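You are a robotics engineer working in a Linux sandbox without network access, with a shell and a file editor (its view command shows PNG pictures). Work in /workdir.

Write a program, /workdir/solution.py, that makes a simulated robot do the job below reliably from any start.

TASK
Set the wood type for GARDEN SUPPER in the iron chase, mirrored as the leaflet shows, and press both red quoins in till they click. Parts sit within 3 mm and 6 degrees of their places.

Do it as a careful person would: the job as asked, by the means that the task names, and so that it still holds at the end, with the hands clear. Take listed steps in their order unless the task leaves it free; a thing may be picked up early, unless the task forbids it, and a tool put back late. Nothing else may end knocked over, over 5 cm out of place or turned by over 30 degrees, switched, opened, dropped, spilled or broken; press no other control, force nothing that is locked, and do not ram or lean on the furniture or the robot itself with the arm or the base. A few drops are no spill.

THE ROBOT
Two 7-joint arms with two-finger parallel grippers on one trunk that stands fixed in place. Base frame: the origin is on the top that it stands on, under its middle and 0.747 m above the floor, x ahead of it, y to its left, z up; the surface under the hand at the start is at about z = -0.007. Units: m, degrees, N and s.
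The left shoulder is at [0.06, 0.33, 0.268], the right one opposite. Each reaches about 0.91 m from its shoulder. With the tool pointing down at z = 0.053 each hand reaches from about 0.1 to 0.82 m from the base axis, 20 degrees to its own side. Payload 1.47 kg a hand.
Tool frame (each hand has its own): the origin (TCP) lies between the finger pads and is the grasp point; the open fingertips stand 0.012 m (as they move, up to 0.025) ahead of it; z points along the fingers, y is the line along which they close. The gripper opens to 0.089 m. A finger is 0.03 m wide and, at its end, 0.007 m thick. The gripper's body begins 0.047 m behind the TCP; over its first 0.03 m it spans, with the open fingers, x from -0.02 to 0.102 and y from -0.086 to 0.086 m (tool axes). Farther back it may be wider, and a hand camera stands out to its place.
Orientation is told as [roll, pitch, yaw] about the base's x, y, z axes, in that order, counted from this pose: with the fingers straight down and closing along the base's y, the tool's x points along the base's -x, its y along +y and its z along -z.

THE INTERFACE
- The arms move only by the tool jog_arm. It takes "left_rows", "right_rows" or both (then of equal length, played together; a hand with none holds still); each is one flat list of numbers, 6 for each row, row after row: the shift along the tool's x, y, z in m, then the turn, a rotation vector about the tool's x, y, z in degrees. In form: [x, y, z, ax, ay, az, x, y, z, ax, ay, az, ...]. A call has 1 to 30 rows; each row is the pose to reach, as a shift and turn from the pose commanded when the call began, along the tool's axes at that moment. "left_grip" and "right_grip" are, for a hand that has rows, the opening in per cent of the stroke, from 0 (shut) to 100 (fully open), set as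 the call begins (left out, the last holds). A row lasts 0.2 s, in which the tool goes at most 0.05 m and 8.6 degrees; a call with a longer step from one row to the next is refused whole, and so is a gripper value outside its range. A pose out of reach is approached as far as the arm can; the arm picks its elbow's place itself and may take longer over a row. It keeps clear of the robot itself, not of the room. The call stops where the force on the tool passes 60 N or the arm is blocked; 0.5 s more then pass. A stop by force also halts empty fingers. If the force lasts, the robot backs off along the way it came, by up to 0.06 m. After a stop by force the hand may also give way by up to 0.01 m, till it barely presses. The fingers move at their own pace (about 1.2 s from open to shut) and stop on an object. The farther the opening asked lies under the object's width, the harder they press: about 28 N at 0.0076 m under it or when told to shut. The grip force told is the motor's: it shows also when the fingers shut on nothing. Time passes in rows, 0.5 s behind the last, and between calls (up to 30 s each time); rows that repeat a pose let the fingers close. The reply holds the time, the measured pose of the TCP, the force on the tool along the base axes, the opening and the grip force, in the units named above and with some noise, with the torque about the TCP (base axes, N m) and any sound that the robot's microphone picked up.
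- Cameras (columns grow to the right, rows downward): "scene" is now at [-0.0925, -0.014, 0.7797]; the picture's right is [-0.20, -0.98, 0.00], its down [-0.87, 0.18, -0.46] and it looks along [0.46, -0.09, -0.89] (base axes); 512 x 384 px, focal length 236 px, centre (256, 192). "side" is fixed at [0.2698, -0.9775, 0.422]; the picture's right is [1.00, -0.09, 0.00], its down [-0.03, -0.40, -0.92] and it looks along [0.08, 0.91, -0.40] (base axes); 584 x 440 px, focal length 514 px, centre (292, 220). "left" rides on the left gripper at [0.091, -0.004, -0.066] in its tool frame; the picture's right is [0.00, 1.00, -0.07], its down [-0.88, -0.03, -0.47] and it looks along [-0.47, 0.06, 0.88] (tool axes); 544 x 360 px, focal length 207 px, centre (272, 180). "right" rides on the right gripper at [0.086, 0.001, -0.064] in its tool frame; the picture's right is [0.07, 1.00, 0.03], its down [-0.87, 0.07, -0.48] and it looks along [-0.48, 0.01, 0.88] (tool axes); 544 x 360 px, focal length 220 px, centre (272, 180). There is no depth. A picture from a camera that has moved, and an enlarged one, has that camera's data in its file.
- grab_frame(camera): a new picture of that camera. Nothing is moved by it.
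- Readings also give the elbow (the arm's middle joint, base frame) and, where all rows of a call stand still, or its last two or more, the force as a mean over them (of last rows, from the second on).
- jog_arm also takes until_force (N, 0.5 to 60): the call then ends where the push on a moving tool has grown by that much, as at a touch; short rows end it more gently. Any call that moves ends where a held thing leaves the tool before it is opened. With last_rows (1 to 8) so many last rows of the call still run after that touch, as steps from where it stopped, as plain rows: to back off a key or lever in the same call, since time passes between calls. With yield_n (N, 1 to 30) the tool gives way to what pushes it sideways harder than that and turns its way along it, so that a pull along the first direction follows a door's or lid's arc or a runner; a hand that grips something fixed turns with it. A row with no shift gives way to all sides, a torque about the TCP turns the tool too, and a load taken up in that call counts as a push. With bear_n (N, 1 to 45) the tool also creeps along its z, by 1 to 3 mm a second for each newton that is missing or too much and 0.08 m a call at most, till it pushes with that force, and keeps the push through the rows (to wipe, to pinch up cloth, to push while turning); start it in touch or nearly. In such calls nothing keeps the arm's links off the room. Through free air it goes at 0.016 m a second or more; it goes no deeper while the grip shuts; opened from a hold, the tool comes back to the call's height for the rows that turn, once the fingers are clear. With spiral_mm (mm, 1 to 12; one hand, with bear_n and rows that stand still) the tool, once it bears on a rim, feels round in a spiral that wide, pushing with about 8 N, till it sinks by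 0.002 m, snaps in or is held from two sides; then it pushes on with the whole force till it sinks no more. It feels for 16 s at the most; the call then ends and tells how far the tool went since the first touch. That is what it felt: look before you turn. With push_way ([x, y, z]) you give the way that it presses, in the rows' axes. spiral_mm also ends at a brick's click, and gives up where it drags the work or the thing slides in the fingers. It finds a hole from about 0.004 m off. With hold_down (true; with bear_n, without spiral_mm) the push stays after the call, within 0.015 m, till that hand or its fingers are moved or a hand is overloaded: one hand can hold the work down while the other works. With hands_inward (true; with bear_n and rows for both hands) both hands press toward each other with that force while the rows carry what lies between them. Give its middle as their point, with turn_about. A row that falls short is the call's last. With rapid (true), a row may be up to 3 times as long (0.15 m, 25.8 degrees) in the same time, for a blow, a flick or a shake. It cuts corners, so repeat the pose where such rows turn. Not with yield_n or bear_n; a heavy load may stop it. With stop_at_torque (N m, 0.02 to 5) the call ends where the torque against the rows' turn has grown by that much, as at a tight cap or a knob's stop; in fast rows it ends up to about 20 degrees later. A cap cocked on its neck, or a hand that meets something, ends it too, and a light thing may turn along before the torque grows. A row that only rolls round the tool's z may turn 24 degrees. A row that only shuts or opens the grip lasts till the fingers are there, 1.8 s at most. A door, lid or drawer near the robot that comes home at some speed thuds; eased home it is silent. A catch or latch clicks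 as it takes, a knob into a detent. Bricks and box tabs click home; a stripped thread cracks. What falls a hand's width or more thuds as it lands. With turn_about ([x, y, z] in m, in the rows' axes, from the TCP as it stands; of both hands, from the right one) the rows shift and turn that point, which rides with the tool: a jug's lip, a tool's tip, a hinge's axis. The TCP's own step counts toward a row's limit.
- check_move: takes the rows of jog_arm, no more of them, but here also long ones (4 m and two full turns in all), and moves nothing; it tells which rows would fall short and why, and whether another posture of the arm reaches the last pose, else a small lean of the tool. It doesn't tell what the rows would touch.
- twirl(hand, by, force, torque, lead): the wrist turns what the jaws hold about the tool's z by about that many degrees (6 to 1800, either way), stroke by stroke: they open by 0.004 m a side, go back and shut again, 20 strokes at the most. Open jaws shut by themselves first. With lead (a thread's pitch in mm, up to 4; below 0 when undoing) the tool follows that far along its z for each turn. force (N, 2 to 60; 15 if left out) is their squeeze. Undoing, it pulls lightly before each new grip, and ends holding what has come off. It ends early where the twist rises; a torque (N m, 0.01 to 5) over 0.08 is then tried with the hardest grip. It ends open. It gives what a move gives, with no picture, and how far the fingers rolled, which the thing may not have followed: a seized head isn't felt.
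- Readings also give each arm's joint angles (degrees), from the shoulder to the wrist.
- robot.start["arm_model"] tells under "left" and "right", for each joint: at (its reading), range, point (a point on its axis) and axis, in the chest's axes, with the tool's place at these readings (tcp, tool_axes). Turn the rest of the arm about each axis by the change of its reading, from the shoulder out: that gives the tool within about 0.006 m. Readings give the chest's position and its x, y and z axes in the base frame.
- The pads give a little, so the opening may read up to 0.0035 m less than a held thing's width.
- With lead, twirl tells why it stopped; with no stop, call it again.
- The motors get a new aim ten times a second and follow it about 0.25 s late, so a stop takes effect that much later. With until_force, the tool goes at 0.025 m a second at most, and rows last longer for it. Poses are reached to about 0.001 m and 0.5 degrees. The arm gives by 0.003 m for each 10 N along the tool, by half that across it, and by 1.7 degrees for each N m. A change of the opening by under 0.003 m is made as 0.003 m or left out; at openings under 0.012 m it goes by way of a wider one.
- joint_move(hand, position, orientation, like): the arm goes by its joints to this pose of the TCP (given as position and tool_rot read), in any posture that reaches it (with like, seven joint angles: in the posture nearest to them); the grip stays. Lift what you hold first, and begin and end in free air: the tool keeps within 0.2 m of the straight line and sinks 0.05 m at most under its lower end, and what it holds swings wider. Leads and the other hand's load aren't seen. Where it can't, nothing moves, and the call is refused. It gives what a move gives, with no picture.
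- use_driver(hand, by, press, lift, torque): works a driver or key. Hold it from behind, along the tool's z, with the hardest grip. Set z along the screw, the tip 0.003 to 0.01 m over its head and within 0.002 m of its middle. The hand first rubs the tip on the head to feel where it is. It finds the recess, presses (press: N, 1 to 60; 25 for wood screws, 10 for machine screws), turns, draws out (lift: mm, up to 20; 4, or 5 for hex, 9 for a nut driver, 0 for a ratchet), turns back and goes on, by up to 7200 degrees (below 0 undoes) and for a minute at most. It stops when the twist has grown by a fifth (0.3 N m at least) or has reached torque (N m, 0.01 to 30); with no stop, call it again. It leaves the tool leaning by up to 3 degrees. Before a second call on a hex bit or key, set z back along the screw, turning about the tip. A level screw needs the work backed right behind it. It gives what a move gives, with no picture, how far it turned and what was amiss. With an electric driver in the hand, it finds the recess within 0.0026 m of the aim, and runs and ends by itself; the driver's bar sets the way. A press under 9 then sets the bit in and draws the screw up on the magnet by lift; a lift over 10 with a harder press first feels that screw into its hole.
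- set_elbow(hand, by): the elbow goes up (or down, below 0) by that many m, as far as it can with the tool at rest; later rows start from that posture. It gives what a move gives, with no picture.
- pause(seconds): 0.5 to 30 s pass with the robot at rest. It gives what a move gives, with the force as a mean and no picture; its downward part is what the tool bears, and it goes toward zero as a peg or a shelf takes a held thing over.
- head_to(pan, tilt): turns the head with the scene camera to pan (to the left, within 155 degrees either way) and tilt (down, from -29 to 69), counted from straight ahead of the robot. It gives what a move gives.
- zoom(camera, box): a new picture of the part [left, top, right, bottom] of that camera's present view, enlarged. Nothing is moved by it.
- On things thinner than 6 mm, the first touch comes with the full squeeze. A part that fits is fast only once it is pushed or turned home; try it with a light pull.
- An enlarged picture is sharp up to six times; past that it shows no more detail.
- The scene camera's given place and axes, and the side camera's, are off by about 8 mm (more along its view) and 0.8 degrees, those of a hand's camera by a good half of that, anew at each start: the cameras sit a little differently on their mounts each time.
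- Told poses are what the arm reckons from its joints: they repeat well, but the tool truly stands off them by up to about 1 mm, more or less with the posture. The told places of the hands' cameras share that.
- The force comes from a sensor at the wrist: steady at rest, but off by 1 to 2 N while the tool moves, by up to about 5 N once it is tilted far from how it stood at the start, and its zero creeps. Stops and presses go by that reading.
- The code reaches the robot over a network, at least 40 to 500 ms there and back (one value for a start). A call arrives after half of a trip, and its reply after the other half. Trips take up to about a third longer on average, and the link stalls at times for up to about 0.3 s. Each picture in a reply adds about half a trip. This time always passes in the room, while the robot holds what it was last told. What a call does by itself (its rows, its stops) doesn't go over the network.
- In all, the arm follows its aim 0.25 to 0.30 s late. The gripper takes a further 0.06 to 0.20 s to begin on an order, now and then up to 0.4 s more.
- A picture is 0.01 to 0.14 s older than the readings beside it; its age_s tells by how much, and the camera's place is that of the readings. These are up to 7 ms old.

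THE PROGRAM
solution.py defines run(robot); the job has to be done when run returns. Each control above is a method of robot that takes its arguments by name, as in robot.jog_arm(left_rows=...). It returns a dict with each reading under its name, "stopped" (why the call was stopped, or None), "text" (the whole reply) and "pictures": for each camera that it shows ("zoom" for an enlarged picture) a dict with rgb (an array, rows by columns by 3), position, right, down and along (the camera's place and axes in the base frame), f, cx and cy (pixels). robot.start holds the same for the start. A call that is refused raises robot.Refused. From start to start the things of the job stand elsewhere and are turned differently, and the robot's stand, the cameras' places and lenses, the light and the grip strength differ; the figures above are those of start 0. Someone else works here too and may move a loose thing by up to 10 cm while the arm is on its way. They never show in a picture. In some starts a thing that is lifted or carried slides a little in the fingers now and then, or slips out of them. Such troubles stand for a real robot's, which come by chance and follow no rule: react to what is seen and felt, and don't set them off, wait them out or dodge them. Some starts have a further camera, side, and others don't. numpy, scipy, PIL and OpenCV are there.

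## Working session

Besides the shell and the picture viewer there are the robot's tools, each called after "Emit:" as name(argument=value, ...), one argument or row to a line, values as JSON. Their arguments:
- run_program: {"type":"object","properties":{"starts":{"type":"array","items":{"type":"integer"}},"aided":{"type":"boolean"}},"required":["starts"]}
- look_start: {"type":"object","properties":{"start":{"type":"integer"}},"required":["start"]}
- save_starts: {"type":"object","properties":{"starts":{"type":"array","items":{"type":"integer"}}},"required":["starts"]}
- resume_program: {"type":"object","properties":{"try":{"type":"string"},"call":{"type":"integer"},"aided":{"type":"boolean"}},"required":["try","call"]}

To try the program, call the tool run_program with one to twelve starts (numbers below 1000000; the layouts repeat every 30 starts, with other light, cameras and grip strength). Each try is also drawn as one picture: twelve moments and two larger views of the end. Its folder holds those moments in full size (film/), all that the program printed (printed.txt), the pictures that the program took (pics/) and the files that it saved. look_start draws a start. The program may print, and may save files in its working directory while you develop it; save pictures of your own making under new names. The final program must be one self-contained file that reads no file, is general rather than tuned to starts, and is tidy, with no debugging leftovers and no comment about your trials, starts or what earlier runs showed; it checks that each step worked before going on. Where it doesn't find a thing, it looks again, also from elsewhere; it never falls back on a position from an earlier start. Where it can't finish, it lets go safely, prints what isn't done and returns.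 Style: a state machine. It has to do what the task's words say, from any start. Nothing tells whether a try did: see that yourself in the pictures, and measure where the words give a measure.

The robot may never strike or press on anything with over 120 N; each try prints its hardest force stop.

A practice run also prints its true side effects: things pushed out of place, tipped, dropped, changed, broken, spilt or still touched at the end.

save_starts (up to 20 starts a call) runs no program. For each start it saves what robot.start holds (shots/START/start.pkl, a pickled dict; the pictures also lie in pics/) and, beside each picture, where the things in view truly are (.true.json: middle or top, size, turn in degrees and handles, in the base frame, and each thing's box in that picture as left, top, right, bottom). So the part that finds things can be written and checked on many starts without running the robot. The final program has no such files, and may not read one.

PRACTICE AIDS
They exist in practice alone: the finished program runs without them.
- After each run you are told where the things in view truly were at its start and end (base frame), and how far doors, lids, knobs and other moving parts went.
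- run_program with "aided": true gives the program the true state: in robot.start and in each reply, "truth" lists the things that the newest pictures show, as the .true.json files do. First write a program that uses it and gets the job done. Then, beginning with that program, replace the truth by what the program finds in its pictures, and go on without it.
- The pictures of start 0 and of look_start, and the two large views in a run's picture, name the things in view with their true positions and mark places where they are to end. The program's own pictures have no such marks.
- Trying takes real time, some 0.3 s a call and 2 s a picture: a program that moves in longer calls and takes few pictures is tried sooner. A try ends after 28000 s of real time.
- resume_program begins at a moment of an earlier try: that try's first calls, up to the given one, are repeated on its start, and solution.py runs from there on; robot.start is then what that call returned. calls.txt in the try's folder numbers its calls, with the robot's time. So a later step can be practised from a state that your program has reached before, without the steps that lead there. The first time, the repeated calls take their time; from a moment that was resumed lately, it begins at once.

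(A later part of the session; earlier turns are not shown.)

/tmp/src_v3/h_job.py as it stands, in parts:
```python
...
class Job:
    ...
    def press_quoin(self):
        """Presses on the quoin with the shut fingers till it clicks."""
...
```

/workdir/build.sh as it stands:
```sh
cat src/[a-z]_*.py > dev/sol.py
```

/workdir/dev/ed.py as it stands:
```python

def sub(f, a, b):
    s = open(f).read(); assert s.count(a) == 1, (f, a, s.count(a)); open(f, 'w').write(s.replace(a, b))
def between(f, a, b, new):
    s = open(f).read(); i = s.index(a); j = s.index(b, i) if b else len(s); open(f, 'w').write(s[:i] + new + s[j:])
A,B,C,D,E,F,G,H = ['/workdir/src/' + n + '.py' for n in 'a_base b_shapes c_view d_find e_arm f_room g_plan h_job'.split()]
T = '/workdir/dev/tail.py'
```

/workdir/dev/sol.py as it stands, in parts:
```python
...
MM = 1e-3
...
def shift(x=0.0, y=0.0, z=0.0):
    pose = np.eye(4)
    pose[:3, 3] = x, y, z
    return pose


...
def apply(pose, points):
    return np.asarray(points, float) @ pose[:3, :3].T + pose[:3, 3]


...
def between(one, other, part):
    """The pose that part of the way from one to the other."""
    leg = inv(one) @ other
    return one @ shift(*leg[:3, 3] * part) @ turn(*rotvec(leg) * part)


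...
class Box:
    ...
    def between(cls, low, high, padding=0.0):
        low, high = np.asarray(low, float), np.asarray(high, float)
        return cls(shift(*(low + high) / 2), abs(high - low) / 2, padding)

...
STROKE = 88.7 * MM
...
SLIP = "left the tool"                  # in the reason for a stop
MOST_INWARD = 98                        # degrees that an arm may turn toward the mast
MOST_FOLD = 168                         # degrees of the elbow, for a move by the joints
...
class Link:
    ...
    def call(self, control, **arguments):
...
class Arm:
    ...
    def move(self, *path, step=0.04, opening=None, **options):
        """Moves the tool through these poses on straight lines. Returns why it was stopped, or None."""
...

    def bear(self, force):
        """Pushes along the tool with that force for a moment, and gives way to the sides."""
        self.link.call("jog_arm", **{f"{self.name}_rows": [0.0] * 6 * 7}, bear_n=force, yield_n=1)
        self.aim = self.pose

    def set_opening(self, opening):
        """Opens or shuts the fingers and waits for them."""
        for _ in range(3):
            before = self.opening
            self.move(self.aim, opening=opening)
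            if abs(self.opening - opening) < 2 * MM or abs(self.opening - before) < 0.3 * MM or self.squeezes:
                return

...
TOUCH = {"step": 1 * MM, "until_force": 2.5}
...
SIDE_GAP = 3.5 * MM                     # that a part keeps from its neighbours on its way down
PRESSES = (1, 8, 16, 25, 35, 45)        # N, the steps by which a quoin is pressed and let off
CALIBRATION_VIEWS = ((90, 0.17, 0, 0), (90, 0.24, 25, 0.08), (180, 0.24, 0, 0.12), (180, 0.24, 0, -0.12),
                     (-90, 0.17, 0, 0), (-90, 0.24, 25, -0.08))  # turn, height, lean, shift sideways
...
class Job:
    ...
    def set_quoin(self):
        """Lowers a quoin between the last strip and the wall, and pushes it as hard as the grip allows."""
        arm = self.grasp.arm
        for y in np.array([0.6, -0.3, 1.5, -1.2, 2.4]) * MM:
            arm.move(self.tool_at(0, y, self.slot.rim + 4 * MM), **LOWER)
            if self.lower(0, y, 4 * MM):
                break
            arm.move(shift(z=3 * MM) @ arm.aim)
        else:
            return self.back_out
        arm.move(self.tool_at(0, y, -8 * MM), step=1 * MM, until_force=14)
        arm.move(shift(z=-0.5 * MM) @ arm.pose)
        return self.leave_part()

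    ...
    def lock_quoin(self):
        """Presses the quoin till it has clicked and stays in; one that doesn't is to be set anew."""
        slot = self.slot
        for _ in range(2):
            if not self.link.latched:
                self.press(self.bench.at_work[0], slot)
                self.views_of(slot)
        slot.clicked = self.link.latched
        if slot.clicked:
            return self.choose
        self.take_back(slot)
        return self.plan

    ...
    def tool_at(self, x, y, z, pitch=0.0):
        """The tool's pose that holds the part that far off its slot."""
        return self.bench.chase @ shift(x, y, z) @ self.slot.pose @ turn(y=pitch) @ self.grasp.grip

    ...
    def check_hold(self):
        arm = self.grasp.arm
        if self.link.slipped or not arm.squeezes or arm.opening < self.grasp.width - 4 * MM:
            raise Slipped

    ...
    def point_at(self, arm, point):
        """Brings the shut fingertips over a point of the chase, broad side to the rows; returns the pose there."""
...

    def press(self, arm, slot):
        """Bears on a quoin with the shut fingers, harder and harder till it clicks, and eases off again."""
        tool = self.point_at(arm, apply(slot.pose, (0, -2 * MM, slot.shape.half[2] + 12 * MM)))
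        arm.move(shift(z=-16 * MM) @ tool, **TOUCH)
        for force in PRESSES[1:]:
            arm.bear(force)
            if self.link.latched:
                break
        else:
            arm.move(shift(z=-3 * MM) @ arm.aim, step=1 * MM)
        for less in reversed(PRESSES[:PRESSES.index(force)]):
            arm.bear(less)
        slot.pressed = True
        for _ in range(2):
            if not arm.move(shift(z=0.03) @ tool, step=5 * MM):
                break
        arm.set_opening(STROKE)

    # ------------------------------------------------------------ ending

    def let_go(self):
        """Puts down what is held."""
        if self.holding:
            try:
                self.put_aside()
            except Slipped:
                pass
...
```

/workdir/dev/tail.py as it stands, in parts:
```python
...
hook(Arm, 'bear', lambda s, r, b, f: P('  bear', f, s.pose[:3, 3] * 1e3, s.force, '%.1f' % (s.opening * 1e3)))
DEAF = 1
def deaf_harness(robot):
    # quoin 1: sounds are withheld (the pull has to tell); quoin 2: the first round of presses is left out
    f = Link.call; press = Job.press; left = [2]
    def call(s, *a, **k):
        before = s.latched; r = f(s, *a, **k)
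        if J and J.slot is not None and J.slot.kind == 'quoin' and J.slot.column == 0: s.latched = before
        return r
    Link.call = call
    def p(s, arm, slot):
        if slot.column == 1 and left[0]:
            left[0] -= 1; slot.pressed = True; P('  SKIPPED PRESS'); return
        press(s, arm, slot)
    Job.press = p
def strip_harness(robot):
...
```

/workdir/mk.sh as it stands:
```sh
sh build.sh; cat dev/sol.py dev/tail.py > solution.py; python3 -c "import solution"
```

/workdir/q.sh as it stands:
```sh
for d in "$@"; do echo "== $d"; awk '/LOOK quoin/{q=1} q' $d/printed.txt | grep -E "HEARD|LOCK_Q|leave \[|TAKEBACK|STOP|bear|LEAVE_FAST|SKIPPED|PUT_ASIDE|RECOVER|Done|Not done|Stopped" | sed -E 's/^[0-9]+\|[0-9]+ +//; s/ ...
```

```bash
cd /workdir && python3 - <<'EOF'
import sys; sys.path.insert(0, 'dev')
from ed import *
sub(E, '''MOST_INWARD = 98 ''', '''MOST_BEARING = 45                       # N that the robot keeps up by itself
GIVE = 0.4 * MM                         # of arm and fingers, for each newton along the tool
MOST_INWARD = 98 ''')
between(E, '''    def bear(self, force):''', '''    def set_opening(self, opening):''', '''    def bear(self, force):
        """Pushes along the tool with that force for a moment, and gives way to the sides."""
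        self.link.call("jog_arm", **{f"{self.name}_rows": [0.0] * 6 * 7}, bear_n=min(force, MOST_BEARING), yield_n=1)
        self.aim = self.pose
        if force > MOST_BEARING:
            self.move(self.aim @ shift(z=(force - MOST_BEARING) * GIVE), step=1 * MM)

''')
sub(H, '''PRESSES = (1, 8, 16, 25, 35, 45)        # N, the steps by which a quoin is pressed and let off
''', '''PRESSES = (4, 9, 16, 25, 35, 45, 52)    # N, the steps by which a quoin is pressed
''')
sub(H, '''        """Lowers a quoin between the last strip and the wall, and pushes it as hard as the grip allows."""
''', '''        """Lowers a quoin between the last strip and the wall, and pushes it lightly onto its seat."""
''')
sub(H, '''        arm.move(self.tool_at(0, y, -8 * MM), step=1 * MM, until_force=14)
        arm.move(shift(z=-0.5 * MM) @ arm.pose)
''', '''        arm.move(self.tool_at(0, y, -4 * MM), **TOUCH)
        self.check_hold()
        self.bear_down(arm, PRESSES[:2])
        arm.move(shift(z=0.5 * MM) @ arm.aim)
''')
sub(H, "self.press(self.bench.at_work[0], slot)", "self.press_quoin(self.bench.at_work[0], slot)")
between(H, '''    def press(self, arm, slot):''', '''    # ------------------------------------------------------------ ending''', '''    def press_quoin(self, arm, slot):
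        """Presses on a quoin with the shut fingers."""
        tool = self.point_at(arm, apply(slot.pose, (0, -2 * MM, slot.shape.half[2] + 12 * MM)))
        arm.move(shift(z=-16 * MM) @ tool, **TOUCH)
        self.bear_down(arm, PRESSES)
        slot.pressed = True
        for _ in range(2):
            if not arm.move(shift(z=0.03) @ tool, step=5 * MM):
                break
        arm.set_opening(STROKE)

    def bear_down(self, arm, forces):
        """Pushes with these forces in turn till a click is heard, and eases off by the same steps."""
        borne = [1]
        for force in forces:
            if not self.link.latched:
                arm.bear(force)
                borne.append(force)
        for force in reversed(borne[:-1]):
            arm.bear(force)

''')
s = open(T).read().replace('Job.press;', 'Job.press_quoin;').replace('Job.press = p', 'Job.press_quoin = p').replace('\nDEAF = 1', '\nDEAF = 0'); open(T, 'w').write(s)
EOF
sh mk.sh; awk 'length>120' dev/sol.py | head; grep -n "^DEAF\|^DROPS\|^STRIPTEST" dev/tail.py
```

```text
71:DROPS = 0
90:STRIPTEST = 0
92:DEAF = 0
```

Emit:
run_program(
  starts=[160,163,153,116],
  aided=true,
)

```text
start 160: the program ran to its end; ended at 1627 s after 836 calls; force stops 0; side effects: none; picture: runs/056_start160/film.png
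truly, at the start (base frame, m): iron chase middle [0.304, 0.088, 0.002], turned -95.0 degrees; letter g block middle [0.155, 0.023, 0.004], turned -103.0 degrees; letter a block middle [0.477, -0.011, 0.004], turned -98.0 degrees; letter r block middle [0.174, 0.199, 0.004], turned -81.0 degrees; letter d block middle [0.228, 0.265, 0.01], turned 38.0 degrees; letter e block middle [0.17, -0.044, 0.004], turned 152.0 degrees; letter n block middle [-0.008, 0.143, 0.004], turned -100.0 degrees; spacing strip middle [0.337, -0.156, 0.004], turned -50.0 degrees; leaf block middle [0.489, 0.126, 0.004], turned 97.0 degrees; daisy block middle [0.44, 0.056, 0.004], turned -123.0 degrees; leaf block middle [0.253, 0.452, 0.01], turned 33.0 degrees; spacing strip middle [0.454, -0.249, 0.004], turned -84.0 degrees; letter s block middle [0.339, 0.381, 0.01], turned 122.0 degrees; letter u block middle [0.193, 0.402, 0.01], turned 20.0 degrees; letter p block middle [0.276, -0.352, 0.004], turned -154.0 degrees; letter p block middle [0.352, 0.335, 0.01], turned 7.0 degrees
truly, at the end (base frame, m): iron chase middle [0.305, 0.089, 0.002], turned -95.0 degrees; letter g block middle [0.358, 0.024, 0.014], turned -95.0 degrees; letter a block middle [0.36, 0.05, 0.014], turned -95.0 degrees; letter r block middle [0.363, 0.075, 0.014], turned -95.0 degrees; letter d block middle [0.365, 0.099, 0.014], turned -95.0 degrees; letter e block middle [0.367, 0.121, 0.014], turned -95.0 degrees; letter n block middle [0.369, 0.144, 0.014], turned -95.0 degrees; spacing strip middle [0.341, 0.086, 0.008], turned 85.0 degrees; leaf block middle [0.327, 0.132, 0.014], turned -95.0 degrees; daisy block middle [0.323, 0.088, 0.014], turned 85.0 degrees; leaf block middle [0.319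, 0.043, 0.014], turned -95.0 degrees; spacing strip middle [0.259, 0.094, 0.008], turned 85.0 degrees; letter s block middle [0.277, 0.03, 0.014], turned -95.0 degrees; letter u block middle [0.279, 0.055, 0.014], turned -95.0 degrees; letter p block middle [0.282, 0.082, 0.014], turned -95.0 degrees; letter p block middle [0.284, 0.107, 0.014], turned -95.0 degrees

start 163: the program ran to its end; ended at 1472 s after 791 calls; force stops 0; side effects: none; picture: runs/056_start163/film.png
truly, at the start (base frame, m): iron chase middle [0.323, 0.002, 0.003], turned -83.0 degrees; letter g block middle [0.489, 0.029, 0.005], turned 159.0 degrees; letter a block middle [0.389, 0.142, 0.009], turned -73.0 degrees; letter r block middle [0.221, 0.247, 0.012], turned -61.0 degrees; letter d block middle [0.468, -0.082, 0.005], turned 109.0 degrees; letter e block middle [0.169, -0.305, 0.005], turned -100.0 degrees; letter n block middle [0.375, 0.25, 0.012], turned 66.0 degrees; spacing strip middle [0.36, -0.211, 0.006], turned 88.0 degrees; leaf block middle [0.47, 0.144, 0.01], turned 109.0 degrees; daisy block middle [0.1, -0.241, 0.005], turned -30.0 degrees; leaf block middle [0.232, 0.148, 0.005], turned 68.0 degrees; spacing strip middle [0.431, -0.273, 0.006], turned -131.0 degrees; letter s block middle [0.496, -0.168, 0.012], turned -36.0 degrees; letter u block middle [0.369, 0.411, 0.012], turned 65.0 degrees; letter p block middle [0.378, 0.344, 0.012], turned 149.0 degrees; letter p block middle [0.163, 0.246, 0.005], turned -17.0 degrees
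truly, at the end (base frame, m): iron chase middle [0.324, 0.005, 0.003], turned -82.0 degrees; letter g block middle [0.386, -0.044, 0.014], turned -82.0 degrees; letter a block middle [0.383, -0.02, 0.014], turned -82.0 degrees; letter r block middle [0.294, 0.06, 0.014], turned -82.0 degrees; letter d block middle [0.377, 0.026, 0.014], turned -82.0 degrees; letter e block middle [0.297, 0.039, 0.014], turned -82.0 degrees; letter n block middle [0.371, 0.069, 0.014], turned -82.0 degrees; spacing strip middle [0.357, 0.009, 0.009], turned -82.0 degrees; leaf block middle [0.346, -0.034, 0.014], turned 98.0 degrees; daisy block middle [0.34, 0.008, 0.014], turned -82.0 degrees; leaf block middle [0.335, 0.049, 0.014], turned 98.0 degrees; spacing strip middle [0.324, 0.005, 0.009], turned 98.0 degrees; letter s block middle [0.31, -0.056, 0.014], turned -82.0 degrees; letter u block middle [0.307, -0.031, 0.014], turned -82.0 degrees; letter p block middle [0.3, 0.017, 0.014], turned -82.0 degrees; letter p block middle [0.303, -0.007, 0.014], turned -82.0 degrees

start 153: the program ran to its end; ended at 1909 s after 967 calls; force stops 0; side effects: none; picture: runs/056_start153/film.png
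truly, at the start (base frame, m): iron chase middle [0.297, 0.003, 0.007], turned -87.0 degrees; letter g block middle [0.361, 0.391, 0.015], turned -176.0 degrees; letter a block middle [0.233, 0.279, 0.015], turned 119.0 degrees; letter r block middle [0.428, 0.292, 0.015], turned 53.0 degrees; letter d block middle [0.365, 0.319, 0.015], turned 175.0 degrees; letter e block middle [0.179, -0.075, 0.009], turned -99.0 degrees; letter n block middle [0.168, 0.055, 0.009], turned -164.0 degrees; spacing strip middle [0.355, -0.234, 0.01], turned -126.0 degrees; leaf block middle [0.484, -0.196, 0.015], turned 103.0 degrees; daisy block middle [0.469, 0.023, 0.009], turned 97.0 degrees; leaf block middle [0.326, 0.122, 0.009], turned 165.0 degrees; spacing strip middle [0.237, -0.152, 0.01], turned -43.0 degrees; letter s block middle [0.362, 0.256, 0.015], turned -132.0 degrees; letter u block middle [0.115, 0.053, 0.009], turned -161.0 degrees; letter p block middle [0.216, -0.219, 0.015], turned 91.0 degrees; letter p block middle [0.433, 0.106, 0.009], turned 76.0 degrees
truly, at the end (base frame, m): iron chase middle [0.297, 0.005, 0.007], turned -86.0 degrees; letter g block middle [0.354, -0.045, 0.017], turned -86.0 degrees; letter a block middle [0.353, -0.022, 0.017], turned -86.0 degrees; letter r block middle [0.351, 0.001, 0.017], turned -86.0 degrees; letter d block middle [0.35, 0.023, 0.017], turned -86.0 degrees; letter e block middle [0.274, 0.04, 0.017], turned -86.0 degrees; letter n block middle [0.347, 0.064, 0.017], turned -86.0 degrees; spacing strip middle [0.33, 0.008, 0.012], turned 94.0 degrees; leaf block middle [0.316, -0.033, 0.017], turned -86.0 degrees; daisy block middle [0.313, 0.007, 0.017], turned -86.0 degrees; leaf block middle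 [0.311, 0.047, 0.017], turned 94.0 degrees; spacing strip middle [0.255, 0.002, 0.012], turned 94.0 degrees; letter s block middle [0.28, -0.053, 0.017], turned -87.0 degrees; letter u block middle [0.278, -0.029, 0.017], turned -86.0 degrees; letter p block middle [0.277, -0.005, 0.017], turned -86.0 degrees; letter p block middle [0.275, 0.019, 0.017], turned -86.0 degrees

start 116: the program ran to its end; ended at 1383 s after 688 calls; force stops 0; side effects: none; picture: runs/056_start116/film.png
truly, at the start (base frame, m): iron chase middle [0.322, 0.029, 0.003], turned -87.0 degrees; letter g block middle [0.261, 0.395, 0.012], turned 168.0 degrees; letter a block middle [0.355, 0.381, 0.012], turned -86.0 degrees; letter r block middle [0.292, -0.179, 0.012], turned 179.0 degrees; letter d block middle [0.445, 0.395, 0.012], turned 18.0 degrees; letter e block middle [0.388, -0.346, 0.012], turned 22.0 degrees; letter n block middle [0.357, 0.266, 0.012], turned -91.0 degrees; spacing strip middle [0.358, -0.214, 0.006], turned 63.0 degrees; leaf block middle [0.247, 0.269, 0.012], turned -2.0 degrees; daisy block middle [0.186, -0.049, 0.005], turned -171.0 degrees; leaf block middle [0.467, 0.096, 0.005], turned -103.0 degrees; spacing strip middle [0.435, -0.216, 0.006], turned 85.0 degrees; letter s block middle [0.404, 0.213, 0.012], turned 119.0 degrees; letter u block middle [0.478, -0.015, 0.005], turned 137.0 degrees; letter p block middle [0.503, -0.065, 0.005], turned -79.0 degrees; letter p block middle [0.165, 0.112, 0.005], turned 83.0 degrees
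truly, at the end (base frame, m): iron chase middle [0.322, 0.03, 0.003], turned -87.0 degrees; letter g block middle [0.383, -0.026, 0.015], turned -87.0 degrees; letter a block middle [0.382, -0.001, 0.015], turned -87.0 degrees; letter r block middle [0.381, 0.024, 0.015], turned -87.0 degrees; letter d block middle [0.38, 0.048, 0.015], turned -87.0 degrees; letter e block middle [0.378, 0.07, 0.015], turned -87.0 degrees; letter n block middle [0.377, 0.093, 0.015], turned -87.0 degrees; spacing strip middle [0.358, 0.031, 0.009], turned -87.0 degrees; leaf block middle [0.338, 0.075, 0.015], turned -87.0 degrees; daisy block middle [0.34, 0.031, 0.015], turned -87.0 degrees; leaf block middle [0.342, -0.013, 0.015], turned -87.0 degrees; spacing strip middle [0.277, 0.027, 0.009], turned -87.0 degrees; letter s block middle [0.303, -0.033, 0.015], turned -87.0 degrees; letter u block middle [0.302, -0.006, 0.015], turned -87.0 degrees; letter p block middle [0.299, 0.045, 0.015], turned -87.0 degrees; letter p block middle [0.3, 0.02, 0.015], turned -87.0 degrees
```

```bash
cd /workdir; sh q.sh runs/056_*; for d in runs/056_*; do echo $d; awk '/LOOK quoin/{q=1} q' $d/printed.txt | grep "leave \[" | sed -E 's/.*leave//' | tr -s ' ' | tr '\n' '|'; echo; grep "sits quoin" $d/printed.txt | sed -E 's/.*sits quoin (True|False) ([0-9.]+) (\[[^]]*\]).*/\3/' | tr -s ' ' | tr '\n' ' '; echo; done
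```

```text
== runs/056_start116
snap LEAVE LOCK_QUOIN snap b4 b1 LEAVE LOCK_QUOIN Done: the type is set and both quoins have clicked. 

== runs/056_start153
LEFT RECOVER PUT_ASIDE STOP joint_move stopped (left hand): the held thing left the tool; the commanded pose is now the measured one RECOVER PUT_ASIDE b4 b9 b4 b1 LEAVE LOCK_QUOIN b4 b9 b16 b25 snap b35 b25 b16 b9 LEFT b4 b1 PUT_ASIDE PUT_ASIDE b4 b9 b4 b1 LEAVE LOCK_QUOIN b4 b9 b16 snap b25 b16 b9 LEFT pop b4 snap b1 Done: the type is set and both quoins have clicked. 

== runs/056_start160
RECOVER LEFT b4 b9 b4 b1 LEAVE LOCK_QUOIN b4 b9 b16 snap b25 b16 b9 b4 b1 PUT_ASIDE b4 b9 b4 b1 LEAVE LOCK_QUOIN b4 b9 b16 b25 snap b35 b25 b16 b9 b4 b1 Done: the type is set and both quoins have clicked. 

== runs/056_start163
b4 b9 b4 b1 LEAVE LOCK_QUOIN b4 b9 b16 b25 b35 snap b45 b35 b25 b16 b9 LEFT b4 b1 b4 b9 b4 b1 LEAVE LOCK_QUOIN b4 b9 b16 b25 snap b35 b25 b16 b9 LEFT b4 b1 Done: the type is set and both quoins have clicked. 

runs/056_start116
 [ 0.1 0.1 -0.2] [ 1.2 1.2 -3.3]| [ 0. -0.1 0.7] [0.1 0.8 1. ]|
[-0.2 0.2 0. ] [-0.3 0.5 0. ] [-0.3 -1. 0.3] [-0.3 -0.8 0.6] 
runs/056_start153
 [-0.1 0.1 2.5] [ 0.2 -0.3 0. ]| [-0.3 -0.1 1.4] [ 0.5 -0.6 0.2]|
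[-0.3 1.6 0. ] [-0.2 0.6 0. ] [-0.3 -0.1 0.5] [-0.2 0.8 0.5] 
runs/056_start160
 [ 0.4 -0.2 1.3] [-0.6 0.6 0.4]| [0.2 0.7 0.8] [-0.1 -0.1 0.4]|
[0.1 0.9 0. ] [0.1 1.4 0. ] [-0.2 -0. 0.3] [ 0. -0.2 0.4] 
runs/056_start163
 [0.4 0.4 1.4] [-0. 0.5 -1. ]| [0.5 0.5 0.7] [-0.1 0.5 0.3]|
[0.2 0.9 0. ] [0.4 1.3 0. ] [-0.6 -0.8 0.5] [-0. -0.8 0.4] 
```

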